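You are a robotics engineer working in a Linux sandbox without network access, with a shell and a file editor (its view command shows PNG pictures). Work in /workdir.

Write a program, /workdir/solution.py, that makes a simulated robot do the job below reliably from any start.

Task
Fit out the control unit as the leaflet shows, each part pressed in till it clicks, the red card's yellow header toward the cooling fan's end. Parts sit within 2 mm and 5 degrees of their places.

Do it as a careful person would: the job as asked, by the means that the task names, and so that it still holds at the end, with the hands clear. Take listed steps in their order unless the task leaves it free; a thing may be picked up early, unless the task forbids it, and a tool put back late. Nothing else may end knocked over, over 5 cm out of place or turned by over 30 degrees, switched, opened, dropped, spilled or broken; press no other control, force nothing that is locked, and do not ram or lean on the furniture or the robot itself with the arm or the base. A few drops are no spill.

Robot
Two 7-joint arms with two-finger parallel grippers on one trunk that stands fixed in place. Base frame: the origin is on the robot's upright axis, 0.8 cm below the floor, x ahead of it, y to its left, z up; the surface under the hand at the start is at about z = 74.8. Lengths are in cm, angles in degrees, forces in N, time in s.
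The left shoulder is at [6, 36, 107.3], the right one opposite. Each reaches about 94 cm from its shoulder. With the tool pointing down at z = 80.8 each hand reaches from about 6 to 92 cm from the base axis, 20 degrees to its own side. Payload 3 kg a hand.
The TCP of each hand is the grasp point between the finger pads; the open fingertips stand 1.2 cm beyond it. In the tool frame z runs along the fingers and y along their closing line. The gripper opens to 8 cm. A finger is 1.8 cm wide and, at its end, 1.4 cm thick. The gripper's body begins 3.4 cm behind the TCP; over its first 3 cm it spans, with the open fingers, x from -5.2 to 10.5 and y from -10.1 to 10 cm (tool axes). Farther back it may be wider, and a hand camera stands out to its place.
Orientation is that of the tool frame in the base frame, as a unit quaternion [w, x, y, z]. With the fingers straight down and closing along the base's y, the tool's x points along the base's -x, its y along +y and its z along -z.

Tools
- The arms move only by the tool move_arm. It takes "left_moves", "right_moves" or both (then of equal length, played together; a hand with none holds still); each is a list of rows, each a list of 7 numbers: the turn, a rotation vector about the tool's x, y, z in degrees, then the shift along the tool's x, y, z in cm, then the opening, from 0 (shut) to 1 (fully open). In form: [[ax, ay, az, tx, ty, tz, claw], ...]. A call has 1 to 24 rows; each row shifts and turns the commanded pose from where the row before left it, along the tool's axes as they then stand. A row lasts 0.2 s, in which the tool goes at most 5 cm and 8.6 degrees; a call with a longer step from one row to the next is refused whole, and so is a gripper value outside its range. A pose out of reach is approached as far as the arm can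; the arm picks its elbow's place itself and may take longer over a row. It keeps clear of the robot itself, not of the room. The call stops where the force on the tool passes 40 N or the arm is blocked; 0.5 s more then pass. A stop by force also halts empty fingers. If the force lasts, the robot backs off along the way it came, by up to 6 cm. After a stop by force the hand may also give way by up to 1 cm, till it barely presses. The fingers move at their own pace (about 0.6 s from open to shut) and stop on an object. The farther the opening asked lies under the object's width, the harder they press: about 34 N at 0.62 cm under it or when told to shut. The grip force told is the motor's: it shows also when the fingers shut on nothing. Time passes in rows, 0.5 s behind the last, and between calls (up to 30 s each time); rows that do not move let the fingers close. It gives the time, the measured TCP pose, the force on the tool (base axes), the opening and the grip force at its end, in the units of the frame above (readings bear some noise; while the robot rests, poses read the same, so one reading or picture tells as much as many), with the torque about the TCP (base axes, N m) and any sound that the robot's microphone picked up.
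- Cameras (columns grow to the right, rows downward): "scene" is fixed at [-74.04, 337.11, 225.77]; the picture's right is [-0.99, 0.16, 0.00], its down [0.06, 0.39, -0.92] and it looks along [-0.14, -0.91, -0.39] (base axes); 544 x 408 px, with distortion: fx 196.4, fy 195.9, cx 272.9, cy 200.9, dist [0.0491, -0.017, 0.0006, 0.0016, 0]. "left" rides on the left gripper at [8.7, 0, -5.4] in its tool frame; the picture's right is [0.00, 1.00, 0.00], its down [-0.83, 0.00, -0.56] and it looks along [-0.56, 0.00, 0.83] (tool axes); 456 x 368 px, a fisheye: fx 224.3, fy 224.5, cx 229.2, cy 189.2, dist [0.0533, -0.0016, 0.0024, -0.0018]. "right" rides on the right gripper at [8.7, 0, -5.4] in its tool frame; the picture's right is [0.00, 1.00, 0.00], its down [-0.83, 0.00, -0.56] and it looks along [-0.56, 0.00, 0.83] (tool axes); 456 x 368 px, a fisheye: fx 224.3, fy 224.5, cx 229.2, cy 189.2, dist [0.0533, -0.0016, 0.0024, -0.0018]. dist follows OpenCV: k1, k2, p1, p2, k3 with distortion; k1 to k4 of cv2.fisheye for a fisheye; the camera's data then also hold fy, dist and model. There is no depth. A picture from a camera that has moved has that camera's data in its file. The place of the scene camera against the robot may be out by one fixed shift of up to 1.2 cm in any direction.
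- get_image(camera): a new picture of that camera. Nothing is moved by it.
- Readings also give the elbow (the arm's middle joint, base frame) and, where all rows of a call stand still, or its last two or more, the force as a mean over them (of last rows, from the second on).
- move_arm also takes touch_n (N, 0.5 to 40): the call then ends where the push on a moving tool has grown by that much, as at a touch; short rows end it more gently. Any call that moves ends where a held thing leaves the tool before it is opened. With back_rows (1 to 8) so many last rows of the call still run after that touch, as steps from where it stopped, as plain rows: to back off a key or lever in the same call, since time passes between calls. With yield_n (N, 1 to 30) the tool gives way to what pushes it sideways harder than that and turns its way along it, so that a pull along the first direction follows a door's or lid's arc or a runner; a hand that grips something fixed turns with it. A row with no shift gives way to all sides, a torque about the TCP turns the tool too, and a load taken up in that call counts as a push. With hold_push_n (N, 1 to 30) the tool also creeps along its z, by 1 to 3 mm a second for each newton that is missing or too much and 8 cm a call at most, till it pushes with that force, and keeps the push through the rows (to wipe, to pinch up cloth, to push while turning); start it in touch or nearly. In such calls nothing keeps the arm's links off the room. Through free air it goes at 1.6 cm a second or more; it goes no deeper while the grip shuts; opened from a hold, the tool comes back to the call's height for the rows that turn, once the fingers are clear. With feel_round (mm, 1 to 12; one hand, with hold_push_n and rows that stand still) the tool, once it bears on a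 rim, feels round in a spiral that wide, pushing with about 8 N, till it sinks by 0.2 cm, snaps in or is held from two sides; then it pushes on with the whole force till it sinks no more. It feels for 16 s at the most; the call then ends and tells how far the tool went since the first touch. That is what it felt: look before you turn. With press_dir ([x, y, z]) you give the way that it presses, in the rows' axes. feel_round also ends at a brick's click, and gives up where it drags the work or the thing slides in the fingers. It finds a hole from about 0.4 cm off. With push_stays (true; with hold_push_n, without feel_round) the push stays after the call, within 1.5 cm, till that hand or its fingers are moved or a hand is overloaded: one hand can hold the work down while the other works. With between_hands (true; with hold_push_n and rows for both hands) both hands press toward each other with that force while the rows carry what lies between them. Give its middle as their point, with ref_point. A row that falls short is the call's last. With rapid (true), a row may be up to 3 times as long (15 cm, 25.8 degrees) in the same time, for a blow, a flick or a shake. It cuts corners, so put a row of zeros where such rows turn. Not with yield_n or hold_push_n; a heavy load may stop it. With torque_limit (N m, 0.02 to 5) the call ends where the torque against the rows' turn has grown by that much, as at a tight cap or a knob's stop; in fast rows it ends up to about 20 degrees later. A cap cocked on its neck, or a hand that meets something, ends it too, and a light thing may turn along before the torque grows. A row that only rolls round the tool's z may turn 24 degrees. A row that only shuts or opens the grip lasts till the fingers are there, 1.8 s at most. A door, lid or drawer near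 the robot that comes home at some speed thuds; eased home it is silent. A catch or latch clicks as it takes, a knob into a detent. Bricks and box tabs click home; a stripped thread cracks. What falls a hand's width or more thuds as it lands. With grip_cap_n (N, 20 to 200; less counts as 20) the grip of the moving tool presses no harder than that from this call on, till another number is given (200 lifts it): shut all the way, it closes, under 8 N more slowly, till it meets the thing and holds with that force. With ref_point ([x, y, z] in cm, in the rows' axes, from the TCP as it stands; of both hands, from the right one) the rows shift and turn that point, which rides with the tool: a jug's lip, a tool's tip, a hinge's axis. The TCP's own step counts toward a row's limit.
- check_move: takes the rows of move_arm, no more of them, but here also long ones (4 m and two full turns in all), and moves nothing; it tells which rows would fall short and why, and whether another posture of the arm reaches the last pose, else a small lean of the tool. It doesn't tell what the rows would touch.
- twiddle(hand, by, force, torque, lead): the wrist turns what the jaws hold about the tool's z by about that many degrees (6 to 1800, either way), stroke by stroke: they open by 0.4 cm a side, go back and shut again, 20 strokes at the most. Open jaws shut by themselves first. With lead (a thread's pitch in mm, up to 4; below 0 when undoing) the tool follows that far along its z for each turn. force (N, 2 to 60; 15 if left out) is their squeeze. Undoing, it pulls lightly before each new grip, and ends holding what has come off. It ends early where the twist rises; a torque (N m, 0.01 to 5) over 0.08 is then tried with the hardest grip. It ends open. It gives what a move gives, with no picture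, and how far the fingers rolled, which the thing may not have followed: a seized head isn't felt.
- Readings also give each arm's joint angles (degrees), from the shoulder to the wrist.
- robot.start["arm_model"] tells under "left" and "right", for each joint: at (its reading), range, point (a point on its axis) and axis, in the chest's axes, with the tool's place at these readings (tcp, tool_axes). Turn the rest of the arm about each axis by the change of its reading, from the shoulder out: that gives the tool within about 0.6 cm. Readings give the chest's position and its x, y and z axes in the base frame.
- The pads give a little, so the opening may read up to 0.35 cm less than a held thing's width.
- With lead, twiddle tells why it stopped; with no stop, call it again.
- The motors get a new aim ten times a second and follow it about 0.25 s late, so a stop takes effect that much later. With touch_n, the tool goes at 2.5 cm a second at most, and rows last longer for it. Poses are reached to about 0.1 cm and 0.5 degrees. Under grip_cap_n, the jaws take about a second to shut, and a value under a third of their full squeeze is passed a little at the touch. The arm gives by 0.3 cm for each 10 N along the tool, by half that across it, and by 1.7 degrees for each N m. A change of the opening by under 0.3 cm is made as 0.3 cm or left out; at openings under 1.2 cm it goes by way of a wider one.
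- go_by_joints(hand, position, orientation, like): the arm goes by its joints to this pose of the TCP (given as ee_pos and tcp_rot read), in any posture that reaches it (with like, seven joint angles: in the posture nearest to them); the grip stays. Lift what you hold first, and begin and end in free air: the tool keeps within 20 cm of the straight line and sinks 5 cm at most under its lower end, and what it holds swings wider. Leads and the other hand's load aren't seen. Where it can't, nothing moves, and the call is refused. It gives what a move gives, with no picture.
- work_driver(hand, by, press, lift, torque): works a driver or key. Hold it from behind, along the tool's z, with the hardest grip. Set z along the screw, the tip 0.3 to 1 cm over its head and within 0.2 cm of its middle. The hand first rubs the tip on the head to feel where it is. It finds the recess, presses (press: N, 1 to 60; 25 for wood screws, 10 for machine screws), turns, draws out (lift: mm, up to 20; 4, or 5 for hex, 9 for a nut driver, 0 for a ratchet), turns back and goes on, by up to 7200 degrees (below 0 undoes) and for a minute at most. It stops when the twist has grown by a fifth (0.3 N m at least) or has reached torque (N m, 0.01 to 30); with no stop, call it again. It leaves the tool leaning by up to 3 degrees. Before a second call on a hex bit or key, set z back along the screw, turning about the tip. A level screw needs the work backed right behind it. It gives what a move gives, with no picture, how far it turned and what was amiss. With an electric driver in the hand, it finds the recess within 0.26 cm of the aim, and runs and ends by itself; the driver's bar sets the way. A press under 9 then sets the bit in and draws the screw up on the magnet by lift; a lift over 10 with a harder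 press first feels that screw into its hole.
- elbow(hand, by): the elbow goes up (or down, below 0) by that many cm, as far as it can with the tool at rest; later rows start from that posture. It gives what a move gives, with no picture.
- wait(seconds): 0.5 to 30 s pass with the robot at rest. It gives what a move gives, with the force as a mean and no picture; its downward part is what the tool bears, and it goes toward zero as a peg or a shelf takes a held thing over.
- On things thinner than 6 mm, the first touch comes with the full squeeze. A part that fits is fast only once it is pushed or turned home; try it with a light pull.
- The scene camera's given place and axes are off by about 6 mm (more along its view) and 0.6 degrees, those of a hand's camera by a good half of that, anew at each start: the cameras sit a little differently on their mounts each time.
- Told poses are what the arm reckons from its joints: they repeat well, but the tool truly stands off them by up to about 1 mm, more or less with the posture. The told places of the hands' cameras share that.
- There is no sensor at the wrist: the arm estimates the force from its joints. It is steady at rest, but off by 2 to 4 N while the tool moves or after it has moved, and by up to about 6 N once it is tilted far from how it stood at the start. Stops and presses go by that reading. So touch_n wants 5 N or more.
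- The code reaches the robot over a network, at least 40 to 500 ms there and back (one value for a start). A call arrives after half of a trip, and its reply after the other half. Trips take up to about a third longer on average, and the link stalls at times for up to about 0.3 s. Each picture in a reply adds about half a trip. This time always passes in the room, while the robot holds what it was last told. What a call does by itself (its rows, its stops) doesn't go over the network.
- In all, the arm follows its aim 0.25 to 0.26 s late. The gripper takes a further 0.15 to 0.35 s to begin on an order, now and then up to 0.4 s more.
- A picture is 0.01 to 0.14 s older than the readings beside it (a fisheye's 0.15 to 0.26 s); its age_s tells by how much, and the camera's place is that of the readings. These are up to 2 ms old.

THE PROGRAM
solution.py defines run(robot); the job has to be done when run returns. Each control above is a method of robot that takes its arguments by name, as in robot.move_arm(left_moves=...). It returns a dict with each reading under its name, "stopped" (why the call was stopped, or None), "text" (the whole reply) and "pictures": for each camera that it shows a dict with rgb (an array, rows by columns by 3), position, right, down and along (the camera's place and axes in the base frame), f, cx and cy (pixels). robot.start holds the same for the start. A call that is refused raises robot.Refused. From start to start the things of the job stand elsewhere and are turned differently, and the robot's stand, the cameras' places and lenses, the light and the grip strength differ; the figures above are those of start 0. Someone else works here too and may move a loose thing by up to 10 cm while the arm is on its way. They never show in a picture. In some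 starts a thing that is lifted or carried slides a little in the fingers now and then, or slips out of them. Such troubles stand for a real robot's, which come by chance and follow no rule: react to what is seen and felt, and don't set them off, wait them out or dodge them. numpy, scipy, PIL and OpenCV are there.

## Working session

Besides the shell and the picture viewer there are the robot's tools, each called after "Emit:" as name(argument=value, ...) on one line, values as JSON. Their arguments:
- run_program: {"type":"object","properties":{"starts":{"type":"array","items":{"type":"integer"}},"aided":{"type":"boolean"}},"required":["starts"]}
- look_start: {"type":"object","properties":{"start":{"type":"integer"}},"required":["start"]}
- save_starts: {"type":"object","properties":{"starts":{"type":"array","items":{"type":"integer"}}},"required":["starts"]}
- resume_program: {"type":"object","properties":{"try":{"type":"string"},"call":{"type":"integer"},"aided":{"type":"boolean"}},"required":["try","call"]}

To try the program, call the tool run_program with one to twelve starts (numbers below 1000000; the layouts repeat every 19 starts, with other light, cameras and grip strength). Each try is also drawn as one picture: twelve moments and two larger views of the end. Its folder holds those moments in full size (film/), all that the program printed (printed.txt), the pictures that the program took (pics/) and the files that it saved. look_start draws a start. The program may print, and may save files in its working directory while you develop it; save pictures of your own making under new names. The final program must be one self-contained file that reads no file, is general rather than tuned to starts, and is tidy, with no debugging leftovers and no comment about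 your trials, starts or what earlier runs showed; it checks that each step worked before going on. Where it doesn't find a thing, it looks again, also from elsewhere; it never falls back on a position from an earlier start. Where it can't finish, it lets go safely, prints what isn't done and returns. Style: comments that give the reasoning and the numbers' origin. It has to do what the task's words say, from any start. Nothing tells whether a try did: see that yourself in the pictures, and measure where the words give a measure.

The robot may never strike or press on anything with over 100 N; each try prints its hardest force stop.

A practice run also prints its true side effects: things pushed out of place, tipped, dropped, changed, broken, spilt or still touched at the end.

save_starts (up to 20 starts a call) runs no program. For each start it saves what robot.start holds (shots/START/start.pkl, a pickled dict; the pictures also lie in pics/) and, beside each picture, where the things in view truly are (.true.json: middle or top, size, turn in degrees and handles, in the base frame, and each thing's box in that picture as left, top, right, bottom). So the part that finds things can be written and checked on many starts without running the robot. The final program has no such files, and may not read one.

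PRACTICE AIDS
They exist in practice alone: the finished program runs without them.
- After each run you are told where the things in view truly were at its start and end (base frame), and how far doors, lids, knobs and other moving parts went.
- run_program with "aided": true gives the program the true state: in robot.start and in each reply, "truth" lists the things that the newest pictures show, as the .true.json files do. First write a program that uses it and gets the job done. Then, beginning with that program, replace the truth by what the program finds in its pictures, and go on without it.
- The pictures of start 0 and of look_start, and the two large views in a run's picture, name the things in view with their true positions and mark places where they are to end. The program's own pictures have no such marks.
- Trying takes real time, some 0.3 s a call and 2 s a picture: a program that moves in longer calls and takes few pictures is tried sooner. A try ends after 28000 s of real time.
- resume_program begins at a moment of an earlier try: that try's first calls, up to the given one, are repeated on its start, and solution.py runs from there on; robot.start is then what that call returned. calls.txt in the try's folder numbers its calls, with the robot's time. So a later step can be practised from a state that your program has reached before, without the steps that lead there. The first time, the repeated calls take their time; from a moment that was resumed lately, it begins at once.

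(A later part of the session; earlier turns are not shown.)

```bash
cd /workdir && cp -r src src_ctx9 && cat src/10_geometry.py src/20_kit.py src/30_arm.py
```

```text
"""Fit out the control unit as its leaflet shows.

The hand cameras find the board and are calibrated on it. Then each part, in
the leaflet's order, is looked at from close by, picked up, turned upright by
passing it from hand to hand (the hand is too bulky to tip by 90 degrees next
to the bench), lined up with its socket by sight and pressed in till it clicks.

Lengths are in cm, angles in degrees, forces in N; poses are 4 x 4 matrices.
"""
import itertools
from copy import copy
from dataclasses import dataclass, replace
from functools import cached_property, partial

import cv2
import numpy as np
from scipy.ndimage import gaussian_filter, gaussian_filter1d, map_coordinates
from scipy.optimize import least_squares
from scipy.sparse.csgraph import dijkstra
from scipy.spatial.transform import Rotation


class Trouble(Exception):
    """A step did not work out; the caller may look again and repeat it."""


class Slip(Trouble):
    """A part fell out of the fingers at this point."""

    def __init__(self, kind, point):
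        super().__init__(f"the {kind.name} slipped out of the fingers")
        self.kind, self.point = kind, point


# ------------------------------------------------------------------ geometry

RANDOM = np.random.default_rng(0)
X, Y, Z = np.eye(3)
CORNERS = np.array(list(itertools.product((-1.0, 1.0), repeat=3)))


def unit(v):
    v = np.asarray(v, float)
    return v / (np.linalg.norm(v, axis=-1, keepdims=True) + 1e-12)


def shift(*offset):
    T = np.eye(4)
    T[:3, 3] = np.ravel(offset)
    return T


def turn(rotation_vector):
    T = np.eye(4)
    T[:3, :3] = Rotation.from_rotvec(rotation_vector, degrees=True).as_matrix()
    return T


def frame(x, z, origin=(0, 0, 0)):
    """The pose with this z axis whose x axis lies as near to x as it can."""
    T = shift(origin)
    T[:3, 2] = unit(z)
    T[:3, 1] = unit(np.cross(z, x))
    T[:3, 0] = np.cross(T[:3, 1], T[:3, 2])
    return T


def nudge(step):
    """The pose for a shift (first three numbers) and a rotation vector."""
    return shift(step[:3]) @ turn(step[3:])


def raised(T, by):
    return shift(0, 0, by) @ T


def inverse(T):
    return np.linalg.inv(T)


def place(T, points):
    return np.asarray(points, float) @ T[:3, :3].T + T[:3, 3]


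def difference(A, B):
    """Shift and rotation vector that lead from pose A to pose B, in A's axes."""
    D = inverse(A) @ B
    return np.r_[D[:3, 3], Rotation.from_matrix(D[:3, :3]).as_rotvec(degrees=True)]


def distance(A, B):
    """How far apart two poses are, in cm and in degrees."""
    return np.linalg.norm(difference(A, B).reshape(2, 3), axis=1)


class Boxes:
    """A set of oriented boxes: poses (..., n, 4, 4) and half sizes (n, 3)."""

    def __init__(self, poses=(), halves=()):
        self.halves = np.asarray(halves, float).reshape(-1, 3)
        self.poses = np.asarray(poses, float) if len(self.halves) else np.zeros((0, 4, 4))

    @classmethod
    def spanning(cls, ranges):
        """Boxes from rows of (x0, x1, y0, y1, z0, z1)."""
        r = np.asarray(ranges, float).reshape(-1, 3, 2)
        return cls([shift(c) for c in r.mean(2)], abs(r[..., 1] - r[..., 0]) / 2)

    def __getitem__(self, which):
        return Boxes(self.poses[which], self.halves[which])

    def __add__(self, other):
        return Boxes(np.concatenate([self.poses, other.poses], -3), np.vstack([self.halves, other.halves]))

    def at(self, T):
        """The boxes carried to a pose, or to each of a stack of poses."""
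        return Boxes(np.asarray(T)[..., None, :, :] @ self.poses, self.halves)

    def grown(self, by):
        return Boxes(self.poses, self.halves + np.asarray(by, float).reshape(-1, 1))

    def lowest(self):
        return (self.poses[..., 2, 3] - (abs(self.poses[..., 2, :3]) * self.halves).sum(-1)).min(-1)

    def contain(self, points):
        local = (np.reshape(points, (-1, 3)) - self.poses[:, None, :3, 3]) @ self.poses[:, :3, :3]
        return (abs(local) < self.halves[:, None]).all(2).any(0).reshape(points.shape[:-1])

    def hide(self, eye, points):
        """Which of the points lie behind or in a box, as seen from the eye."""
        R, centres = self.poses[:, :3, :3], self.poses[:, :3, 3]
        start = np.einsum("bi,bij->bj", eye - centres, R)[:, None]
        way = (points - eye) @ R
        way[abs(way) < 1e-9] = 1e-9
        a, b = (-self.halves[:, None] - start) / way, (self.halves[:, None] - start) / way
        enter, leave = np.minimum(a, b).max(2), np.maximum(a, b).min(2)
        return ((enter < leave) & (enter < 1) & (leave > 0)).any(0)

    def gap(self, other, enough=3.0):
        """The least distance to the other boxes for each pose of the stack (negative: overlap).

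        The separating axis test gives a lower bound, which errs on the safe side.
        """
        A = self.poses.reshape(-1, len(self.halves), 4, 4)
        out = np.full(len(A), float(enough))
        # Pairs that are far apart even with a ball round our box need no closer test.
        local = np.einsum("nabi,bij->nabj", A[:, :, None, :3, 3] - other.poses[:, :3, 3], other.poses[:, :3, :3])
        apart = np.linalg.norm(np.maximum(abs(local) - other.halves, 0), axis=-1)
        n, a, b = np.nonzero(apart - np.linalg.norm(self.halves, axis=1)[:, None] < enough)
        R = other.poses[b, :3, :3].transpose(0, 2, 1) @ A[n, a, :3, :3]
        t, M, hb, ha = local[n, a, b], abs(R), other.halves[b], self.halves[a]
        faces_b = abs(t) - hb - np.einsum("nij,nj->ni", M, ha)
        faces_a = abs(np.einsum("ni,nij->nj", t, R)) - ha - np.einsum("ni,nij->nj", hb, M)
        i, k = [1, 2, 0], [2, 0, 1]
        edges = (abs(t[:, k, None] * R[:, i] - t[:, i, None] * R[:, k])
                 - hb[:, i, None] * M[:, k] - hb[:, k, None] * M[:, i]
                 - ha[:, None, i] * M[:, :, k] - ha[:, None, k] * M[:, :, i])
        sine = np.sqrt(np.maximum(1 - R * R, 1e-12))
        edges = np.where(sine > 0.05, edges / sine, -np.inf).reshape(-1, 9)
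        np.minimum.at(out, n, np.hstack([faces_a, faces_b, edges]).max(1))
        return out.reshape(self.poses.shape[:-3])


# ------------------------------------------------------------------- the kit
# The figures are the kit's proportions, measured in close hand camera pictures
# and given for a chassis 30 cm long. The whole kit shares one scale, which is
# measured on the board at each run.
# Board frame: origin in the middle of the circuit board's top, x toward the
# fan's end, y toward the relays. Part frame: origin in the middle of the body,
# axes as the board's when the part is fitted.

BOARD_HEIGHT = 1.6  # the circuit board's top over the bench
# Colours that the pictures do not tell apart for certain.
FAMILY = {"orange": "warm", "red": "warm", "yellow": "warm", "brass": "warm", "socket": "black", "header": "green", "pale": "white"}


@dataclass(frozen=True)
class Solid:
    """An upright block or cylinder of one colour."""
    colour: str
    middle: tuple
    size: tuple
    radius: float = 0.0  # of its upright edges; half its width makes a cylinder
    bevel: float = 0.0   # the radius of all its edges

    @property
    def family(self):
        return FAMILY.get(self.colour, self.colour)

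    def shrunk(self, by):
        return replace(self, size=np.maximum(np.array(self.size) - 2 * by, 0), radius=max(self.radius - by, 0))

    def vertices(self, scale):
        half = np.array(self.size) / 2
        if not self.radius:
            return scale * (CORNERS * half + self.middle)
        ring = np.array([(np.cos(a), np.sin(a), z) for a in np.arange(0.5, 20) * np.pi / 10 for z in (-1, 1)])
        return scale * (np.sign(ring) * half + self.radius * (ring - np.sign(ring)) + self.middle)


def boxes_of(solids, scale):
    return Boxes([shift(scale * np.array(s.middle)) for s in solids], [scale / 2 * np.array(s.size) for s in solids])


@dataclass(frozen=True)
class Kind:
    name: str
    colour: str
    size: tuple
    turns: int = 2       # in so many ways round its z axis does it fit
    extras: tuple = ()   # further solids on the body
    hold: float = 1.15   # how far the fingertips may reach down from its top and still clear the socket
    ways: int = 0        # wire entries of a terminal block
    edges: tuple = (0.0, 0.12)  # the body's radius and bevel

    @property
    def solids(self):
        return (Solid(self.colour, (0, 0, 0), self.size, *self.edges),) + self.extras

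    @property
    def outlined(self):
        """The solids whose outlines stand out from what lies behind them."""
        return (PLATE,) if self is CARD else self.solids


RELAY, FUSE = (2.1, 2.8, 3.6), (1.2, 2.6, 2.6)
ORANGE_RELAY = Kind("orange relay", "orange", RELAY)
BLUE_RELAY = Kind("blue relay", "blue", RELAY)
ENCODER = Kind("encoder module", "white", (1.5, 4.2, 4.0), edges=(0, 0.07))
FAN = Kind("cooling fan", "black", (4.0, 4.0, 1.6), 4, (Solid("pale", (0, 0, 0.8), (1.25, 1.25, 0.02), 0.625),), 0.85, edges=(0.3, 0.02))
YELLOW_FUSE = Kind("yellow fuse", "yellow", FUSE)
RED_FUSE = Kind("red fuse", "red", FUSE)
BLUE_FUSE = Kind("blue fuse", "blue", FUSE)
PILLAR = Kind("board pillar", "white", (1.2, 1.2, 2.4), 12, (Solid("white", (0, 0, 1.53), (0.45, 0.45, 0.66), 0.225),), edges=(0.6, 0.06))
# The card's "body" is its shield can, by which it is held.
PLATE = Solid("red", (0, 0, -0.73), (11.0, 5.2, 0.26))
CARD = Kind("logic card", "white", (2.8, 2.8, 1.2), 1, (PLATE, Solid("yellow", (3.0, 0, -0.15), (0.9, 4.0, 0.9))), 0.95)
BLOCKS = {n: Kind(f"{n}-way terminal block", "green", (0.762 * n + 0.2, 1.5, 2.4), ways=n) for n in (2, 3, 4, 5)}
KINDS = (ORANGE_RELAY, BLUE_RELAY, ENCODER, FAN, YELLOW_FUSE, RED_FUSE, BLUE_FUSE, PILLAR, CARD, *BLOCKS.values())


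@dataclass(frozen=True)
class Seat:
    kind: Kind
    x: float
    y: float
    floor: float  # height of the body's underside when the part is home
    entry: float  # how much higher it stands when it bears on the rim, stud or pins


STUDS = tuple(Solid("brass", (x, y, 0.35), (0.5, 0.5, 0.7)) for y in (1.5, -1.9) for x in (1, 10))
# Steps 2 to 8 of the leaflet (step 1 is the bare board). The print beside each
# socket agrees: 24 V is orange, 220 V blue; 20 A is yellow, 10 A red, 15 A blue.
STEPS = (
    (Seat(ORANGE_RELAY, -12, 6.2, 0.2, 0.8), Seat(BLUE_RELAY, -7.5, 6.2, 0.2, 0.8), Seat(ORANGE_RELAY, -3, 6.2, 0.2, 0.8)),
    (Seat(ENCODER, 2, 6.2, 0.2, 0.8),),
    (Seat(FAN, 10, 6.0, 2.0, 0.5),),
    (Seat(YELLOW_FUSE, -12.5, 0, 0.2, 0.8), Seat(RED_FUSE, -9, 0, 0.2, 0.8), Seat(BLUE_FUSE, -5.5, 0, 0.2, 0.8)),
    tuple(Seat(PILLAR, *stud.middle[:2], 0.0, 0.7) for stud in STUDS),
    (Seat(CARD, 5.5, -0.2, 2.66, 0.7),),
    tuple(Seat(BLOCKS[n], x, -6.8, 0.2, 0.8) for n, x in ((3, -11), (5, -4), (2, 3), (4, 10))),
)
SEATS = sum(STEPS, ())


def socket_of(seat):
    """A socket is its part's outline plus a wall and some play on each side; the fan's is the heat sink."""
    wall, height = (0.37, 2.43) if seat.kind is FAN else (0.375, 0.99) if seat.kind.ways else (0.325, 0.93)
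    size = (seat.kind.size[0] + 2 * wall, seat.kind.size[1] + 2 * wall, height)
    return Solid("header" if seat.kind.ways else "socket", (seat.x, seat.y, height / 2), size)


SOCKETS = tuple(socket_of(seat) for seat in SEATS if seat.kind not in (PILLAR, CARD))
CAPACITORS = tuple(Solid("white", (5.5, y, 0.6), (0.9, 0.9, 1.2), 0.45) for y in (4.6, 7.2))
CHASSIS = Solid("circuit board", (0, 0, -BOARD_HEIGHT / 2), (30, 19, BOARD_HEIGHT))
CHASSIS_RIM = tuple(Solid("white", (side * x, side * y, -BOARD_HEIGHT / 2), (*size, BOARD_HEIGHT))
                    for side in (-1, 1) for x, y, size in ((14.75, 0, (0.5, 19)), (0, 9.25, (30, 0.5))))
CIRCUIT_BOARD = Solid("circuit board", (0, 0, -0.04), (29, 18, 0))
# What shows clearly of the board: the black sockets whole, of the green ones the bright rim, and its own edge.
LANDMARKS = (CIRCUIT_BOARD, *(s if s.colour == "socket" else Solid(s.colour, (*s.middle[:2], s.size[2]), (*s.size[:2], 0))
                              for s in SOCKETS))
# The card's rest, two rails on a strip, may stand anywhere on the bench, also half under the card.
REST = (Solid("white", (0, 0, 0.15), (8.0, 2.3, 0.3)), *(Solid("white", (x, 0, 0.6), (0.8, 5.7, 1.2)) for x in (-2.9, 2.9)))


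def seated_pose(seat, scale):
    return shift(scale * np.array([seat.x, seat.y, seat.floor + seat.kind.size[2] / 2]))


def symmetries(kind):
    return [turn(Z * 360 * i / kind.turns) for i in range(kind.turns)]


# ------------------------------------------------------------------ the arms

FINGERTIP = 1.2    # beyond the TCP
PAD = 0.9          # half a finger's width
CAMERA = frame(Y, (-0.5627, 0, 0.8266), (8.7, 0, -5.4))  # in the tool frame, as the robot's data sheet gives it
TOOL_DOWN = frame(-X, -Z)
# Where an idle hand waits: high up, off to its own side, and so far out that the upper arm does not lean back.
PARKED = (54, 58, 104)
# Elbow up and wrist unbent: the middle of the arms' room to move.
RELAXED = np.array([0, 0, 0, 120, 0, 60, -45.0])


def hand_boxes(opening):
    """The hand in its tool frame: the data sheet's extents, split up as the other hand's camera shows them."""
    half = opening / 2
    fingers = [(-w, w, side * (half + inner), side * (half + outer), z0, z1) for side in (-1, 1)
               for w, inner, outer, z0, z1 in ((PAD, 0, 1.4, -0.5, FINGERTIP), (1.0, 0.7, 2.0, -1.4, -0.5),
                                               (1.1, 1.1, 2.7, -3.4, -1.4))]
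    return Boxes.spanning(fingers + [
        (-2.3, 2.3, -10.1, 10.1, -5.5, -3.4), (-3.2, 3.2, -10.1, 10.1, -11, -5.5),  # body
        (-5.3, -2.5, -2.2, 2.2, -9, -4.2), (3.0, 11.0, -1.6, 1.6, -9.5, -4.6),      # box on its back, camera
        (-5.5, 5.5, -5.5, 5.5, -28, -11)])                                          # wrist


def padded_hand(opening):
    """The hand with a margin: small at the fingers, which have to come close to things."""
    return hand_boxes(opening).grown([0.04] * 6 + [0.35] * 5)


class Kinematics:
    """One arm's forward and inverse kinematics, for stacks of postures."""

    def __init__(self, start, side):
        model = start["arm_model"][side]
        chest = frame(start["chest axes"][0], start["chest axes"][2], start["chest position"])
        self.zero = np.array(model["at"], float)
        self.low, self.high = np.array(model["range"], float).T
        self.points = place(chest, model["point"])
        self.axes = unit(model["axis"]) @ chest[:3, :3].T
        self.tool = chest @ frame(model["tool_axes"][0], model["tool_axes"][2], model["tcp"])
        self.cross = np.array([np.cross(np.eye(3), axis) for axis in self.axes])
        self.inward = -1 if side == "left" else 1  # the way that the first joint turns toward the other arm
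        self.missed = []  # poses that the arm lately failed to get to; they count as strained

    def forward(self, joints):
        """Tool poses, and a point on and the direction of each joint's axis."""
        angles = np.radians(np.atleast_2d(joints) - self.zero)[..., None, None]
        T = np.tile(np.eye(4), (len(angles), 1, 1))
        points, axes = [], []
        for j, K in enumerate(self.cross):
            points.append(T[:, :3, :3] @ self.points[j] + T[:, :3, 3])
            axes.append(T[:, :3, :3] @ self.axes[j])
            T[:, :3, :3] = T[:, :3, :3] @ (np.eye(3) + np.sin(angles[:, j]) * K + (1 - np.cos(angles[:, j])) * K @ K)
            T[:, :3, 3] = points[-1] - T[:, :3, :3] @ self.points[j]
        return T @ self.tool, np.stack(points, 1), np.stack(axes, 1)

    def correction(self, joints, offsets):
        """What turns a told pose into the true one in this posture, if the joints stand off their readings by so much."""
        told, true = self.forward([joints, joints + offsets])[0]
        return true @ inverse(told)

    def follow(self, poses, joints, relax=False, rounds=30):
        """Damped least squares from these postures to the poses; gives postures and whether they get there."""
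        joints = np.array(np.broadcast_to(joints, (len(poses), 7)), float)
        lever = 30.0  # cm that weigh as much as a radian
        for i in range(rounds):
            T, points, axes = self.forward(joints)
            error = np.hstack([(poses[:, :3, 3] - T[:, :3, 3]) / lever,
                               Rotation.from_matrix(poses[:, :3, :3] @ T[:, :3, :3].transpose(0, 2, 1)).as_rotvec()])
            J = np.concatenate([np.cross(axes, T[:, None, :3, 3] - points) / lever, axes], 2)
            drift = np.zeros_like(joints)
            if relax and i < rounds - 12:
                drift = np.radians(0.15 * (RELAXED - joints) * [1, 1, 1, 1, 1, 1, 0]
                                   + 0.6 * (np.clip(joints, self.low + 25, self.high - 25) - joints))
            missing = error - np.einsum("nji,nj->ni", J, drift)
            step = drift + (J @ np.linalg.solve(J.transpose(0, 2, 1) @ J + 1e-3 * np.eye(6), missing[..., None]))[..., 0]
            step /= np.maximum(1, 2 * abs(step).max(1, keepdims=True))
            joints = np.clip(joints + np.degrees(step), self.low + 2, self.high - 2)
        return joints, np.linalg.norm(error, axis=1) * lever < 0.05

    def strain(self, joints):
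        """A cost for postures near a joint's stop, a stretched elbow, one swung far aside or back, or a reach under the other arm."""
        room = np.minimum(joints - self.low, self.high - joints)
        return (np.maximum(1 - room / 20, 0).sum(-1) * 2 + np.maximum(1 - (joints[..., 3] - 35) / 25, 0) * 2
                + np.maximum(abs(joints[..., 2]) - 40, 0) / 20 + np.maximum(-joints[..., 1], 0) / 15
                + np.maximum(self.inward * joints[..., 0] - 55, 0) / 5)

    def solve(self, poses, room=6):
        """The easiest posture for each pose, with so many degrees of room at each joint, and its strain (infinite if none)."""
        seeds = RELAXED + np.outer((-110, 0, 110), np.eye(7)[6])
        joints, reached = self.follow(np.repeat(poses, 3, 0), np.tile(seeds, (len(poses), 1)), True, 45)
        # The elbow is straight at about 27 degrees.
        reached &= (joints[:, 3] > 32 + room) & (np.minimum(joints - self.low, self.high - joints).min(1) > room)
        strain = np.where(reached, self.strain(joints), np.inf).reshape(-1, 3)
        for missed in self.missed:  # within some 10 cm or 40 degrees
            strain += 20 * np.maximum(1 - np.linalg.norm((poses - missed) * (1, 1, 1, 0.1), axis=(1, 2)), 0)[:, None]
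        return joints.reshape(-1, 3, 7)[np.arange(len(poses)), strain.argmin(1)], strain.min(1)


class Arm:
    """One arm with its gripper and camera. All calls to the robot go through here."""

    def __init__(self, link, side):
        self.link, self.side = link, side
        self.sign = 1 if side == "left" else -1
        self.kinematics = Kinematics(link.robot.start, side)
        self.shoulder = self.kinematics.points[0]
        self.claw = 1.0
        self.mount = np.zeros(6)       # the camera's true place against its told one
        self.offsets = np.zeros(7)     # the joints' true angles against their told ones
        self.correction = np.eye(4)    # what these offsets come to in the present posture
        self.aim = self.pose           # the commanded pose, from which rows count
        self.told_mount = inverse(self.pose) @ told_pose(link.robot.start["pictures"][side])
        self.palette = None
        self.load = None               # the Thing in the fingers, its pose in the tool frame

    def reading(self, name):
        return self.link.reply[f"{self.side}_{name}"]

    @property
    def pose(self):
        w, x, y, z = self.reading("tcp_rot")
        T = shift(self.reading("ee_pos"))
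        T[:3, :3] = Rotation.from_quat([x, y, z, w]).as_matrix()
        return self.correction @ T

    @property
    def joints(self):
        return np.array(self.reading("joint angles"), float)

    @property
    def opening(self):
        return self.reading("opening")

    def boxes(self):
        """The hand with what it holds, in the tool frame."""
        hand = padded_hand(max(self.opening, 8 * self.claw))
        return hand + self.load.boxes.at(self.load.pose) if self.load else hand

    def rows(self, start, goal, step=4.8, count=1):
        """Rows for a straight move; a row may go 5 cm and 8.6 degrees."""
        way = difference(start, goal)
        count = int(max(count, np.ceil(np.linalg.norm(way[:3]) / step), np.ceil(np.linalg.norm(way[3:]) / 8.3)))
        return [[float(v) for v in (*way[3:] / count, *way[:3] @ turn(way[3:] * i / count)[:3, :3] / count, self.claw)]
                for i in range(count)]

    def check_load(self):
        if self.load and "left the tool" in (self.link.reply["stopped"] or ""):
            self.link.call("wait", seconds=1.0)  # for the fingers to shut, and the part to come to rest
        if self.load and self.opening < 0.3:
            lost, self.load = self.load, None
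            raise Slip(lost.kind, place(self.pose, lost.pose[:3, 3]))

    def arrive(self, goal):
        """Note the new commanded pose, which after a stop lies where the tool got to; tells whether that is the goal."""
        before, self.correction = self.correction, self.kinematics.correction(self.joints, self.offsets)
        goal = self.correction @ inverse(before) @ goal
        off, stopped = distance(goal, self.pose), self.link.reply["stopped"]
        self.aim = goal if not stopped and (off < (0.3, 1.2)).all() else self.pose
        self.check_load()
        return not stopped and (off < (0.5, 2.5)).all()

    def trace(self, poses, step=4.8, **options):
        """Move in straight lines through these poses; tells whether the tool got to the last."""
        rows = [row for a, b in zip([self.aim, *poses], poses) for row in self.rows(a, b, step)]
        for i in range(0, len(rows), 24):
            if self.link.call("move_arm", **{self.side + "_moves": rows[i:i + 24]}, **options)["stopped"]:
                break
        return self.arrive(poses[-1])

    def move(self, goal, step=4.8, **options):
        return self.trace([goal], step, **options)

    def stay(self, rows=1, **options):
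        """Rows that stand still: for the fingers to move or the tool to press."""
        self.link.call("move_arm", **{self.side + "_moves": [[0.0] * 6 + [self.claw]] * rows}, **options)
        self.arrive(self.pose if options else self.aim)

    def grip(self, opening):
        claw = float(np.clip(opening / 8, 0, 1))
        if claw != self.claw:
            self.claw = claw
            self.stay()

    def swing(self, goal, joints):
        """Go by the joints to this pose and posture; tells whether the tool got there."""
        told = inverse(self.correction) @ goal
        x, y, z, w = Rotation.from_matrix(told[:3, :3]).as_quat().tolist()
        try:
            self.link.call("go_by_joints", hand=self.side, position=told[:3, 3].tolist(), orientation=[w, x, y, z],
                           like=joints.tolist())
        except self.link.robot.Refused:
            return False
        return self.arrive(goal)

    def look(self):
        self.link.call("wait", seconds=0.7)  # the arm settles, and a picture is up to 0.26 s old
        self.check_load()
        return View(self.link.robot.get_image(camera=self.side)["pictures"][self.side], self)


class Link:
    """Keeps the robot's latest readings and counts the clicks it has heard."""

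    def __init__(self, robot):
        self.robot, self.reply, self.clicks = robot, robot.start, 0

    def call(self, control, **arguments):
        self.reply = getattr(self.robot, control)(**arguments)
        sound = str(self.reply.get("heard") or "")
        self.clicks += "snap" in sound or "click" in sound
        return self.reply


def move_together(goals):
    """Move both arms at once in straight lines; goals maps each arm to its pose."""
    count = max(len(arm.rows(arm.aim, goal)) for arm, goal in goals.items())
    rows = {arm.side + "_moves": arm.rows(arm.aim, goal, count=count) for arm, goal in goals.items()}
    link = next(iter(goals)).link
    for i in range(0, count, 24):
        if link.call("move_arm", **{name: r[i:i + 24] for name, r in rows.items()})["stopped"]:
            break
    return all([arm.arrive(goal) for arm, goal in goals.items()])


def tool_for_camera(eye, tilt, heading):
    """The tool pose that puts the camera at the eye, looking so far off the vertical toward this heading."""
    return shift(eye) @ turn(Z * heading) @ turn(-Y * tilt) @ frame(Y, -Z) @ inverse(CAMERA)
```

```bash
cd /workdir && cat src/60_scene.py src/70_travel.py src/80_plan.py
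```

```text
# ------------------------------------------------------ what stands where

WAYPOINTS = np.array(list(itertools.product(range(30, 85, 3), range(-54, 55, 3))), float)
# How far a falling part scatters: little if it lands on a face, much if it lands on an edge, as from a hand-over.
BOUNCE, TUMBLE = 5, 9


class Scene:
    """What is known of the bench and all that is on it."""

    def __init__(self):
        self.board, self.scale = shift(0, 0, BENCH_GUESS + BOARD_HEIGHT), 1.0
        self.outline = None      # of the bench's top
        self.top = None          # the grid's cells within it
        self.clutter = Boxes()   # the leaflet and the other big things
        self.rest = Boxes()      # the card's
        self.loss = None         # for each cell, a guess at how many of 100 parts that end there are not got back
        self.things = []
        self.fitted = []
        self.calibrated = False

    @property
    def height(self):
        return self.board[2, 3] - BOARD_HEIGHT * self.scale

    def inset(self, points):
        """How far the points lie inside the bench's outline."""
        return np.array([cv2.pointPolygonTest(self.outline, (float(p[0]), float(p[1])), True) for p in points])

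    def fitted_boxes(self):
        """The fitted parts in the board's frame."""
        return sum((boxes_of(s.kind.solids, self.scale).at(seated_pose(s, self.scale)) for s in self.fitted), Boxes())

    def unit_boxes(self):
        """The control unit as it stands now."""
        return (boxes_of([CHASSIS, *SOCKETS, *CAPACITORS, *STUDS], self.scale) + self.fitted_boxes()).at(self.board)

    def coloured(self, family):
        """All known things that may show in this colour."""
        placed = ([((*CHASSIS_RIM, *SOCKETS, *CAPACITORS, *STUDS), self.board)]
                  + [(s.kind.solids, self.board @ seated_pose(s, self.scale)) for s in self.fitted]
                  + [(t.kind.solids, t.pose) for t in self.things if t.kind])
        boxes = [boxes_of([s for s in solids if s.family == family], self.scale).at(pose) for solids, pose in placed]
        moved_rest = [t.boxes.at(t.pose) for t in self.things if not t.kind and family == "white" and t.boxes.halves[0, 1] > 2]
        return sum(boxes + moved_rest, self.clutter + self.rest if family == "white" else self.clutter)

    def loose_boxes(self, but=None, parts_only=False):
        return sum((t.boxes.at(t.pose) for t in self.things if t is not but and (t.kind or not parts_only)), Boxes())

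    def obstacles(self, but=None):
        return self.unit_boxes() + self.clutter + self.rest + self.loose_boxes(but)

    def hazard(self, points, scatter):
        """The loss to expect if a part falls at these points."""
        return gaussian_filter(self.loss, scatter / CELL)[cells_of(points)]

    def safest_ways(self, places):
        """For each place the hazard of carrying a part from there to the first one, and the next place on that way."""
        lengths = np.linalg.norm(places[:, None] - places, axis=2)
        a, b = np.nonzero(lengths < 14)
        legs = np.zeros_like(lengths)
        legs[a, b] = lengths[a, b] * self.hazard(np.linspace(places[a], places[b], 8), BOUNCE).mean(0) + 0.1
        return dijkstra(legs, indices=0, return_predecessors=True)

    def map_bench(self, views):
        """Find the bench's outline, the big things that stand on it, and where a fallen part is hard to get back."""
        bench, looks = map_of(views, "bench", self.height)
        pieces = patches(bench > 0, 5)  # what stands on it may cut it in two
        self.outline = cv2.convexHull(np.float32(np.vstack([piece for piece in pieces if len(piece) > len(pieces[0]) / 20])))
        corners = np.int32((self.outline - GRID[0, 0]) / CELL)[..., ::-1].copy()
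        self.top = cv2.fillConvexPoly(np.zeros(bench.shape, np.uint8), corners, 1)
        off_board = (abs(place(inverse(self.board), grid_at(0))[..., :2]) > np.array(CHASSIS.size[:2]) * self.scale / 2 + 1).any(-1)
        self.clutter, self.rest, points = Boxes(), Boxes(), grid_at(self.height + 2)
        # Together with its rest, the card would be wide enough to pass for clutter. A red spool has a misfit of 1.7 or more.
        cards = sum((t.boxes.at(t.pose) for t in self.things_in(views) if t.misfits.get(CARD, np.inf) < 1.5), Boxes())
        free = (self.top > 0) & off_board
        hidden = free & ~cards.grown(2).contain(points) & (looks > 0) & (bench == 0)
        for i, cells in enumerate(patches(hidden, 7.5)):
            pose, size = rectangle_round(cells, self.height)
            if i == 0 and size[0] > 30:
                self.clutter += leaflet_box(cells, hidden, self.height)
            else:
                self.clutter += Boxes([pose], [(size[0] / 2, size[1] / 2, TALL)])
        self.rest = spot_rest(views, free & ~self.clutter.contain(points), cards.grown(0.3), self.height)
        cluttered = self.clutter.grown(2).contain(points)
        self.loss = np.select([(self.top == 0) | (GRID[..., 0] > 90), cluttered, ~off_board], [100.0, 25, 15], 1)

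    def things_in(self, views):
        """The loose things that these pictures show whole, and from not too flat an angle."""
        def whole(blob):
            view, centre = blob.view, blob.shadow.mean(0)
            return (view.looks_down_on(centre) and self.inset([centre])[0] > -1.5
                    and view.sees(blob.shadow + 4 * blob.pixel * unit(blob.shadow - centre)).all())

        return make_things([blob for view in views for blob in find_blobs(view, self) if whole(blob)], self.height, self.scale)

    def note(self, views):
        """Bring the list of loose things up to date with these pictures."""
        blockers = self.unit_boxes() + self.clutter

        def absent(thing):
            centre = thing.pose[None, :3, 3]
            return any(v.sample(v.likeness("bench"), v.pixels(centre))[0] > 0.7 for v in views
                       if v.looks_down_on(centre[0]) and v.sees(centre, blockers)[0])

        seen = sorted(self.things_in(views), key=lambda thing: thing.misfits.get(thing.kind, np.inf))
        # Two things cannot be in one place: the newer and better fitting one stands for both.
        earlier, self.things, chassis = self.things, [], blockers[:1].grown(-0.8)
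        for thing in sorted(seen + earlier, key=lambda thing: not thing.kind):
            on_bench = self.inset([thing.pose[:3, 3]])[0] > (-0.7 if thing.kind else 1)
            if on_bench and not absent(thing) and thing.boxes.at(thing.pose).gap(self.loose_boxes() + chassis) > -0.25:
                self.things.append(thing)


# ------------------------------------------------------- moving about the bench

# The fitted unit is 6.3 cm high at the most. Anything may have been moved since it was last seen, so hands
# and loads travel higher than that. They go lower only straight down, right after a look, feeling for a touch.
CEILING = 7.5
REACH = 74  # from a shoulder in the ground plan, for a hand that points down just over the ceiling
ROOM = 2.0  # the arm lags behind its aim and cuts corners, so it needs this much round it on its way


class Body:
    """Both arms, moved about the scene without touching it or each other."""

    def __init__(self, robot, scene):
        self.link, self.scene = Link(robot), scene
        self.arms = Arm(self.link, "left"), Arm(self.link, "right")

    def other(self, arm):
        return self.arms[arm is self.arms[0]]

    def clearance(self, boxes, poses, obstacles):
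        """The room that these boxes have at each of the poses; just over the ceiling it is ROOM."""
        boxes = boxes.at(poses)
        return np.minimum(boxes.gap(obstacles), boxes.lowest() - self.scene.height - CEILING + ROOM)

    def hover(self, boxes, poses):
        """The poses raised straight up till the boxes are over the ceiling."""
        poses = np.array(poses)
        poses[..., 2, 3] += np.maximum(self.scene.height + CEILING + 0.3 - boxes.at(poses).lowest(), 0)
        return poses

    def stand_off(self, boxes, tool):
        """From where the hand goes down to this pose: over the ceiling, and in its pads' plane, so that they pass a part that lies aslant."""
        up = Z - tool[2, 1] * tool[:3, 1]
        return shift(up / up[2] * (self.hover(boxes, raised(tool, 3)) - tool)[2, 3]) @ tool

    def rise(self, arm):
        goal = self.hover(arm.boxes(), arm.aim)
        for _ in range(3):  # the first move after a press falls short by as much as the arm gave under it
            if goal[2, 3] < arm.aim[2, 3] + 0.8 or arm.move(goal, step=2.5):
                return
        raise Trouble(f"the {arm.side} hand was stopped on its way up")

    def tracks(self, arm, goal):
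        """Ground plans for the way to a goal: with a load over the open bench, then straight, then by the arm's mid range."""
        start, end = arm.aim[:2, 3], goal[:2, 3]
        if arm.load:
            places = np.vstack([end, start, WAYPOINTS[np.linalg.norm(WAYPOINTS - arm.shoulder[:2], axis=1) < REACH]])
            following, path = self.scene.safest_ways(places)[1], [1]
            while path[-1]:
                path.append(max(following[path[-1]], 0))
            yield places[path]
        yield np.array([start, end])
        yield np.array([start, arm.shoulder[:2] + 0.7 * REACH * unit((start + end) / 2 - arm.shoulder[:2]), end])

    def way(self, arm, track, goal, joints):
        """Poses along a track that turn as the joints would turn the tool, and whether the arm reaches them all.

        Turning the short way round could run the wrist into its stop.
        """
        def postures(count):
            return np.linspace(arm.joints, joints, count)

        rough = arm.kinematics.forward(postures(13))[0]
        angle = 12 * max(distance(a, b)[1] for a, b in zip(rough, rough[1:]))
        run = np.r_[0, np.cumsum(np.linalg.norm(np.diff(track, axis=0), axis=1))]
        count = 2 + int(max(angle / 8, np.hypot(run[-1], goal[2, 3] - arm.aim[2, 3]) / 4.6))
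        poses = arm.kinematics.forward(postures(count))[0]
        poses[:, :2, 3] = np.transpose([np.interp(np.linspace(0, run[-1], count), run, line) for line in track.T])
        poses[:, 2, 3] = np.linspace(arm.aim[2, 3], goal[2, 3], count)
        poses[0], poses[-1] = arm.aim, goal
        return poses, arm.kinematics.follow(poses, postures(count))[1].all()

    def travel(self, arm, goal, meeting=False, opening=None):
        """Go to a pose in free air, as low as is safe. Unless they are to meet, the other hand makes room."""
        (joints,), (strain,) = arm.kinematics.solve(goal[None], room=1)
        if np.isinf(strain):
            raise Trouble(f"the {arm.side} hand cannot reach there")
        self.rise(arm)
        for track in self.tracks(arm, goal):
            poses, reached = self.way(arm, track, goal, joints)
            if reached:
                break
        other = self.other(arm)
        if not meeting and min(arm.sign * (track[1:, 1] - other.aim[1, 3])) < 38:
            self.park(other)
        if opening and not arm.load:
            arm.claw = min(opening / 8, 1.0)
        obstacles = self.scene.obstacles() + other.boxes().grown(1.0).at(other.aim)
        boxes = arm.boxes()
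        room = min(ROOM, self.clearance(boxes, np.array([arm.aim, goal]), obstacles).min()) - 0.3
        for level in self.scene.height + np.array([0, 12, 15, 19, 25, 32]):
            poses[:, 2, 3] = np.maximum(poses[:, 2, 3], level)
            if self.clearance(boxes, poses, obstacles).min() >= room:
                break
        else:
            raise Trouble(f"the {arm.side} hand finds no free way")
        if not arm.trace([*poses, goal]) and self.link.reply["stopped"]:
            raise Trouble(f"the {arm.side} hand was stopped on its way")
        # The arm picks its elbow's place itself; now and then that has to be put right, in which it may sink by 5 cm.
        cramped = arm.kinematics.strain(arm.joints) > strain + (4 if arm.load else 1.5)
        if cramped or (distance(arm.pose, goal) > (0.4, 2)).any():
            print("   swing", arm.side, bool(arm.load), reached, np.round(arm.joints), np.round(joints), np.round(distance(arm.pose, goal), 1))  # DEV
            arm.move(raised(arm.aim, 5))
            arm.swing(raised(goal, 5), joints)
            arm.move(goal)
        if (distance(arm.pose, goal) > (0.6, 3)).any():
            arm.kinematics.missed.append(goal)
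            raise Trouble(f"the {arm.side} hand fell short")

    def park(self, arm):
        goal = shift(np.multiply(PARKED, (1, arm.sign, 1))) @ TOOL_DOWN
        if distance(arm.aim, goal)[0] > 1:
            self.travel(arm, goal, meeting=True)

    def effort(self, arm, poses, boxes=padded_hand(8)):
        """What it takes to go to each pose: infinite where there is no room or it is out of reach."""
        cost = np.full(len(poses), np.inf)
        free = self.clearance(boxes, poses, self.scene.obstacles()) >= ROOM
        if free.any():
            joints, strain = arm.kinematics.solve(poses[free])
            cost[free] = strain + abs(joints - arm.joints).max(1) / 60
        return cost


# ------------------------------------------------------------------- planning

PLAY, TIGHT_PLAY = 0.6, 0.3  # between each finger and a part that it passes
RUN_UP = 11  # the hands meet and part along their fingers, from beyond each other's bulk
PAD_POINTS = np.array(list(itertools.product(np.linspace(-PAD, PAD, 9), [0], np.linspace(-0.4, FINGERTIP, 9))))
AXES = [sign * axis for axis in (X, Y, Z) for sign in (1, -1)]
SQUARE_TURNS = [frame(x, z) for x, z in itertools.product(AXES, AXES) if x @ z == 0]


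@dataclass(eq=False)
class Grasp:
    pose: np.ndarray  # of the tool, in the part's frame
    width: float
    cost: float = 0.0

    def hand(self, play=PLAY):
        return padded_hand(self.width + 2 * play)


@dataclass(eq=False)
class Hold:
    """An arm that has a part in a grasp, with the part in a certain pose."""
    arm: Arm
    grasp: Grasp
    part: np.ndarray
    play: float = PLAY
    cost: float = 0.0

    @property
    def tool(self):
        return self.part @ self.grasp.pose


@dataclass
class Route:
    first: Hold
    last: Hold
    meeting: np.ndarray  # the part's pose as it passes from hand to hand; None if one hand keeps it
    cost: float
    to_seat: bool = False


def grasps_of(kind, scale):
    """The ways to take a part between the pads, from any side, straight or leaning about the closing line.

    From the top the pads go as far down as the socket allows. From elsewhere they leave that much
    of the top free for the other hand, and stop 0.2 cm short of the far face, which lies on the bench.
    """
    half, hold = scale * np.array(kind.size) / 2, scale * kind.hold
    below_top = np.clip(half[2] - hold - 0.3, 0.9 - half[2], 0.85)
    grasps = []
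    for square, lean in itertools.product(SQUARE_TURNS, (0, 15, -15, 30, -30, 43)):
        across, closing, approach = square[:3, :3].T
        if kind is CARD and (approach[2] >= 0 or not closing[1]):
< truncated lines 293-296 >
...half[2] if approach[2] < 0 else below_top if approach[2] else min(half @ abs(approach) - 0.2, 0.85)
        origin = approach * (depth - (pad @ approach).max())
        if across[2]:
            origin += Z * (below_top - pad[:, 2].max())
        else:  # the middle of what the pads cover lies on the part's axis, so that a push does not tip it
            origin -= across * (pad[(pad + origin) @ approach > -half @ abs(approach)] @ across).mean()
        middle, width = span_of(kind, scale, closing)
        grasps.append(Grasp(shift(origin + middle * closing) @ pose, width, (abs(lean) / 20) ** 1.5 + 2 * abs(closing[2])))
    if kind is CARD:  # face down, it is taken by its edges, beside where the other hand's fingers will go
        grasps += [Grasp(shift(x * X + scale * np.array(PLATE.middle)) @ turn(Z * yaw) @ turn(Y * lean) @ shift(-PAD_POINTS.mean(0)),
                         scale * PLATE.size[1], abs(lean) / 20)
                   for x, yaw, lean in itertools.product((-2.6, 2.6), (0, 180), (0, 15, -15, 30, -30))]
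    return grasps


def span_of(kind, scale, closing):
    """The middle and the width of what the pads meet when they close along this line."""
    ends = np.vstack([solid.vertices(scale) for solid in kind.solids[:1 if kind is CARD else None]]) @ closing
    return (ends.max() + ends.min()) / 2, np.ptp(ends)


def squared(kind, closing):
    """The line of a part along which the pads come to bear when they close roughly along this one."""
    lines = [*AXES, unit(closing * (1, 1, 0))] if kind is PILLAR else AXES[2:] if kind is CARD else AXES  # no card stands on end
    return max(lines, key=lambda line: closing @ line)


def turned_square(kind, pose, axis):
    """A part's pose, turned as little as can be till it could bear on a plane that is square to this axis."""
    line = axis @ pose[:3, :3]
    return pose @ turn(Rotation.align_vectors([line], [squared(kind, line)])[0].as_rotvec(degrees=True))


def covered(kind, scale, pose):
    """The points of the pads that bear on a part, with the tool in this pose of the part's frame."""
    pad = place(pose, PAD_POINTS)
    return pad[(abs(pad) < scale * np.array(kind.size) / 2).all(1)]


def makeshift_grasp(thing, scale, numbers):
    """A grasp from above that may be askew, shallow and off the middle, by five numbers from -1 to 1; None if it would not hold."""
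    yaw, roll, lean, aside, depth = numbers * (200, 25, 45, 1, 1)
    kind, half = thing.kind, scale * np.array(thing.kind.size) / 2
    pose = inverse(thing.pose) @ turn(Z * yaw) @ TOOL_DOWN @ turn((roll, lean, 0))
    across, closing, approach = pose[:3, :3].T
    square = squared(kind, closing)
    skew = np.degrees(np.arccos(min(square @ closing, 1)))
    if skew > 38 or (kind is CARD and not square[1]):
        return None
    middle, width = span_of(kind, scale, closing)
    least = 0.15 if kind is PILLAR else 0.5 - half @ abs(approach)  # a round thing has to be held past its middle
    pose[:3, 3] = (middle * closing + aside * (half @ abs(across)) * across
                   + (np.interp(depth, (-1, 1), (least, 0.5)) - FINGERTIP) * approach)
    share = len(covered(kind, scale, pose)) / len(PAD_POINTS)
    cost = (skew / 12) ** 2 + abs(lean) / 30 + 10 * max(0.45 - share, 0) + 2 * aside ** 2
    return Grasp(pose, width, cost) if share > 0.15 else None


def tightness(gap):
    """A cost for passing an obstacle so closely; the fingers stray by about 0.2 cm on their way."""
    return 3 * max(0.6 - gap, 0) + 30 * max(0.3 - gap, 0)


def room_to_pass(giving, taking):
    """The least gap between the hands as one comes and shuts, and the other opens and leaves."""
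    run_up = np.array([shift(0, 0, -back) for back in (0, 0.5, 1, 2, 4, 7)])
    return min(moving.gap((b.hand() + b.hand(0)).at(b.pose), 0.5).min() for a, b in ((giving, taking), (taking, giving))
               for moving in (a.hand(0).at(a.pose), a.hand().at(a.pose @ run_up)))


def best_spots(scene, costs, count):
    """The cheapest waypoints that lie well apart, as poses on the bench, each with its cost."""
    chosen = []
    for i in np.argsort(costs):
        if np.isfinite(costs[i]) and len(chosen) < count and all(np.linalg.norm(WAYPOINTS[i] - WAYPOINTS[chosen], axis=1) > 6):
            chosen.append(i)
    return [(shift(*WAYPOINTS[i], scene.height), costs[i]) for i in chosen]


class Planner:
    """Finds a way for one part from where it is, on the bench or in this arm's hand, toward its seat."""

    def __init__(self, body, thing, seat=None, arm=None):
        self.body, self.scene, self.thing, self.seat, self.arm = body, body.scene, thing, seat, arm
        self.pose = arm.pose @ thing.pose if arm else thing.pose
        self.grasps = grasps_of(thing.kind, self.scene.scale)
        self.obstacles = self.scene.obstacles(but=thing)
        self.stretch = np.max([np.linalg.norm(WAYPOINTS - a.shoulder[:2], axis=1) for a in body.arms], 0)  # of the farther arm

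    @cached_property
    def detours(self):
        """For each waypoint, the hazard of carrying the part there and on to its seat."""
        ends = [self.pose] + ([self.seat_poses()[0]] if self.seat else [])
        return sum(np.minimum(self.scene.safest_ways(np.vstack([end[:2, 3], WAYPOINTS]))[0][1:], 3000) for end in ends)

    @cached_property
    def spots(self):
        """Places to put the part down, with much room round them and in reach of both hands; the best first."""
        spots = np.array([shift(x, y, self.scene.height) for x, y in WAYPOINTS])
        room = np.minimum(Boxes([np.eye(4)], [(0.1, 0.1, 6)]).at(spots).gap(self.obstacles, 8), self.scene.inset(WAYPOINTS))
        # The share of headings in which an upright hand could not get down to the bench there.
        barred = np.mean([padded_hand(8)[6:].at(spots @ turn(Z * yaw) @ raised(TOOL_DOWN, FINGERTIP)).gap(self.obstacles, 0.5) < 0.3
                          for yaw in range(0, 360, 45)], 0)
        costs = (0.02 * self.detours + 0.2 * self.scene.hazard(WAYPOINTS, BOUNCE)
                 + 0.3 * np.maximum(self.stretch + 8 - REACH, 0) + 6 * barred - room)
        return [spot for spot, _ in best_spots(self.scene, np.where(room > 3, costs, np.inf), 7)]

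    @cached_property
    def meeting_spots(self):
        """The safest places for a hand-over, for less and more stretched arms, with their costs.

        It lasts as long as carrying the part for 3 m would.
        """
        costs = 0.7 * (self.scene.hazard(WAYPOINTS, TUMBLE) + self.detours / 300) + 0.05 * self.stretch
        return [spot for near, far in itertools.pairwise((0, 62, 68, 74, 80, 86))
                for spot in best_spots(self.scene, np.where((near < self.stretch) & (self.stretch <= far), costs - costs.min(), np.inf), 2)]

    def holds(self, grasps, poses, costs=0.0):
        """Each way to hold the part in one of these poses, with the hand coming straight from above."""
        found = []
        for grasp, (pose, cost) in itertools.product(grasps, zip(poses, np.broadcast_to(costs, len(poses)))):
            tool = pose @ grasp.pose
            for play in (PLAY, TIGHT_PLAY) if tool[2, 2] < -0.7 else ():
                hand = grasp.hand(play)
                hover = self.body.stand_off(hand + self.thing.boxes.at(inverse(grasp.pose)), tool)
                gaps = hand.at(np.linspace(tool, hover, 5)).gap(self.obstacles, 1.0)
                gap = min(gaps.min(), gaps[-1] - 0.3, hand[6:].at(tool).lowest() - self.scene.height)
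                if min(gap, hand.at(tool).lowest() - self.scene.height) > 0.03:
                    tight = tightness(gap) + 8 * (PLAY - play)
                    found.append((Hold(None, grasp, pose, play, cost + grasp.cost + tight), tool, hover))
                    break
        holds = []
        for arm in self.body.arms if found else ():
            strains = arm.kinematics.solve(np.array([f[1:] for f in found]).reshape(-1, 4, 4))[1].reshape(-1, 2).max(1)
            holds += [replace(hold, arm=arm, cost=hold.cost + s) for (hold, _, _), s in zip(found, strains) if np.isfinite(s)]
        return holds

    def makeshift_grasps(self):
        """Grasps for where the proper ones have no room or reach: random ones, the best of which are varied again and again."""
        def fault(grasp):
            hand = grasp.hand(TIGHT_PLAY).at(self.pose @ grasp.pose)
            gap = min(hand.gap(self.obstacles, 1.0), hand[6:].lowest() - self.scene.height)
            return grasp.cost + tightness(gap) + 150 * max(0.1 - min(gap, hand.lowest() - self.scene.height), 0)

        numbers = RANDOM.uniform(-1, 1, (3000, 5))
        for spread in 0.8 ** np.arange(8):
            trials = [(grasp, row) for row in numbers if (grasp := makeshift_grasp(self.thing, self.scene.scale, row))]
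            tools = np.array([self.pose @ grasp.pose for grasp, _ in trials])
            strains = np.min([arm.kinematics.solve(tools)[1] for arm in self.body.arms], 0)
            grasps, best = zip(*(trials[i] for i in np.argsort(strains + [fault(grasp) for grasp, _ in trials])[:25]))
            varied = np.repeat(best, 12, 0) + RANDOM.normal(0, spread, (12 * len(best), 5)) * (0.03, 0.15, 0.1, 0.3, 0.3)
            numbers = np.vstack([best, np.clip(varied, -1, 1)])
        return grasps

    def seat_poses(self):
        return self.scene.board @ seated_pose(self.seat, self.scene.scale) @ np.array(symmetries(self.seat.kind))

    def bench_poses(self, turns, over=0.2):
        """Poses of the part, turned in these ways, so high over the free spots, and their costs: the flatter the better."""
        turns = np.array(turns)
        turns[:, 2, 3] += over - self.thing.boxes.at(turns).lowest()
        poses = np.array([spot @ t for spot in self.spots for t in turns]).reshape(-1, 4, 4)
        costs = np.add.outer(0.5 * np.arange(len(self.spots)), turns[:, 2, 3] + 3 * (turns[:, 2, 2] < -0.5)).ravel()
        costs += RANDOM.uniform(0, 1.2, len(costs))  # so that a choice that did not help is not made again and again
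        free = self.thing.boxes.at(poses).gap(self.obstacles) > 1.5
        return poses[free], costs[free]

    def meeting(self, first, last):
        """The best pose for the part to pass from hand to hand, low over the bench, and its cost.

        The hands lean toward each other by equal amounts, each from its own side.
        """
        room = room_to_pass(first.grasp, last.grasp)
        if room < 0.02:
            return None, np.inf
        giving, taking = first.grasp.pose[:3, 2], last.grasp.pose[:3, 2]
        down = giving + taking if giving @ taking > -0.95 else first.grasp.pose[:3, 0]
        level = frame(-first.arm.sign * Y, -Z) @ inverse(frame(giving - taking, down))
        ways = list(itertools.product(self.meeting_spots, (0, 25, -25, 50, -50), (0, 25, -25, 90, -90, 180)))
        poses = np.array([spot @ turn(Z * heading) @ turn(Y * roll) @ level for (spot, _), heading, roll in ways])
        stations = [(hold, hold.grasp.pose @ shift(0, 0, -back)) for hold in (first, last) for back in (0, RUN_UP)]
        hands = sum((hold.grasp.hand().at(station) for hold, station in stations), Boxes())
        poses = self.body.hover(hands + self.thing.boxes, poses)
        cost = np.array([risk + abs(heading) / 25 + min(abs(roll), 50) / 25 for (_, risk), heading, roll in ways])
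        cost[(poses[:, 2, :3] @ np.transpose([giving, taking])).max(1) > 0.1] = np.inf  # no hand points upward
        cost[self.body.clearance(hands, poses, self.obstacles) < ROOM] = np.inf
        for hold, station in stations:
            if np.isfinite(cost).any():
                cost[np.isfinite(cost)] += hold.arm.kinematics.solve(poses[np.isfinite(cost)] @ station)[1] / 2
        return poses[cost.argmin()], cost.min() + 30 * max(0.15 - room, 0)

    def connect(self, firsts, lasts):
        """The cheapest route from one of the first holds to one of the last, or None."""
        best, meetings = None, {}
        for first, last in sorted(itertools.product(firsts, lasts), key=lambda pair: pair[0].cost + pair[1].cost):
            meeting, cost = None, first.cost + last.cost
            if best and best.cost <= cost:
                break
            if (first.arm is last.arm) != (first.grasp is last.grasp):  # a new grasp takes the other hand
                continue
            if first.arm is not last.arm:
                pair = first, last.grasp
                meetings[pair] = meetings.get(pair) or self.meeting(first, last)
                meeting, cost = meetings[pair][0], cost + meetings[pair][1]
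            if cost < (best.cost if best else np.inf):
                best = Route(first, last, meeting, cost)
        return best

    def can_press(self, grasp):
        """Whether the pads have enough of the part, so near its axis that a push does not tip it."""
        bearing = covered(self.thing.kind, self.scene.scale, grasp.pose)
        return len(bearing) >= 10 and np.linalg.norm(bearing.mean(0)[:2]) < 0.4

    def route_to_seat(self, firsts):
        grasps = self.grasps + [hold.grasp for hold in firsts if self.arm and self.can_press(hold.grasp)]
        route = self.connect(firsts, self.holds(grasps, self.seat_poses()))
        return route and replace(route, to_seat=True)

    def route_upright(self, firsts):
        """A route that stands a lying part up: then any grasp by its top can be had."""
        lying = [hold for hold in firsts if hold.grasp.pose[2, 2] > -0.7]
        return lying and self.connect(lying, self.holds(self.grasps, *self.bench_poses([np.eye(4), turn(Z * 90)])))

    def routes_aside(self, firsts):
        """Routes that lay the part on a face or, failing that, let it go with the fingertips on the bench."""
        for square, first in itertools.product((True, False), sorted(firsts, key=lambda hold: hold.cost)[:8]):
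            pose = TOOL_DOWN @ inverse(first.grasp.pose)
            pose, over = (turned_square(self.thing.kind, pose, Z), 0.2) if square else (pose, 1.5)
            turns = [turn(Z * yaw) @ pose for yaw in range(0, 360, 60)]
            yield self.connect([first], self.holds([first.grasp], *self.bench_poses(turns, over)))

    def routes(self):
        if self.arm:
            firsts = [Hold(self.arm, Grasp(inverse(self.thing.pose), self.arm.opening), self.pose)]
        else:
            firsts = self.holds(self.grasps, [self.pose])
        if self.seat and firsts and self.thing.top_known:
            yield self.route_to_seat(firsts)
        if self.seat and (self.thing.top_known or self.thing.kind is CARD):  # the card has to lie face up to show its header
            yield self.route_upright(firsts)
        yield from self.routes_aside(firsts)
        if not self.arm:
            yield from self.routes_aside(self.holds(self.makeshift_grasps(), [self.pose]))

    def route(self):
        """The way to the seat; with no seat or no way there, to a free spot, where the part can be taken anew."""
        return next(filter(None, self.routes()), None)
```

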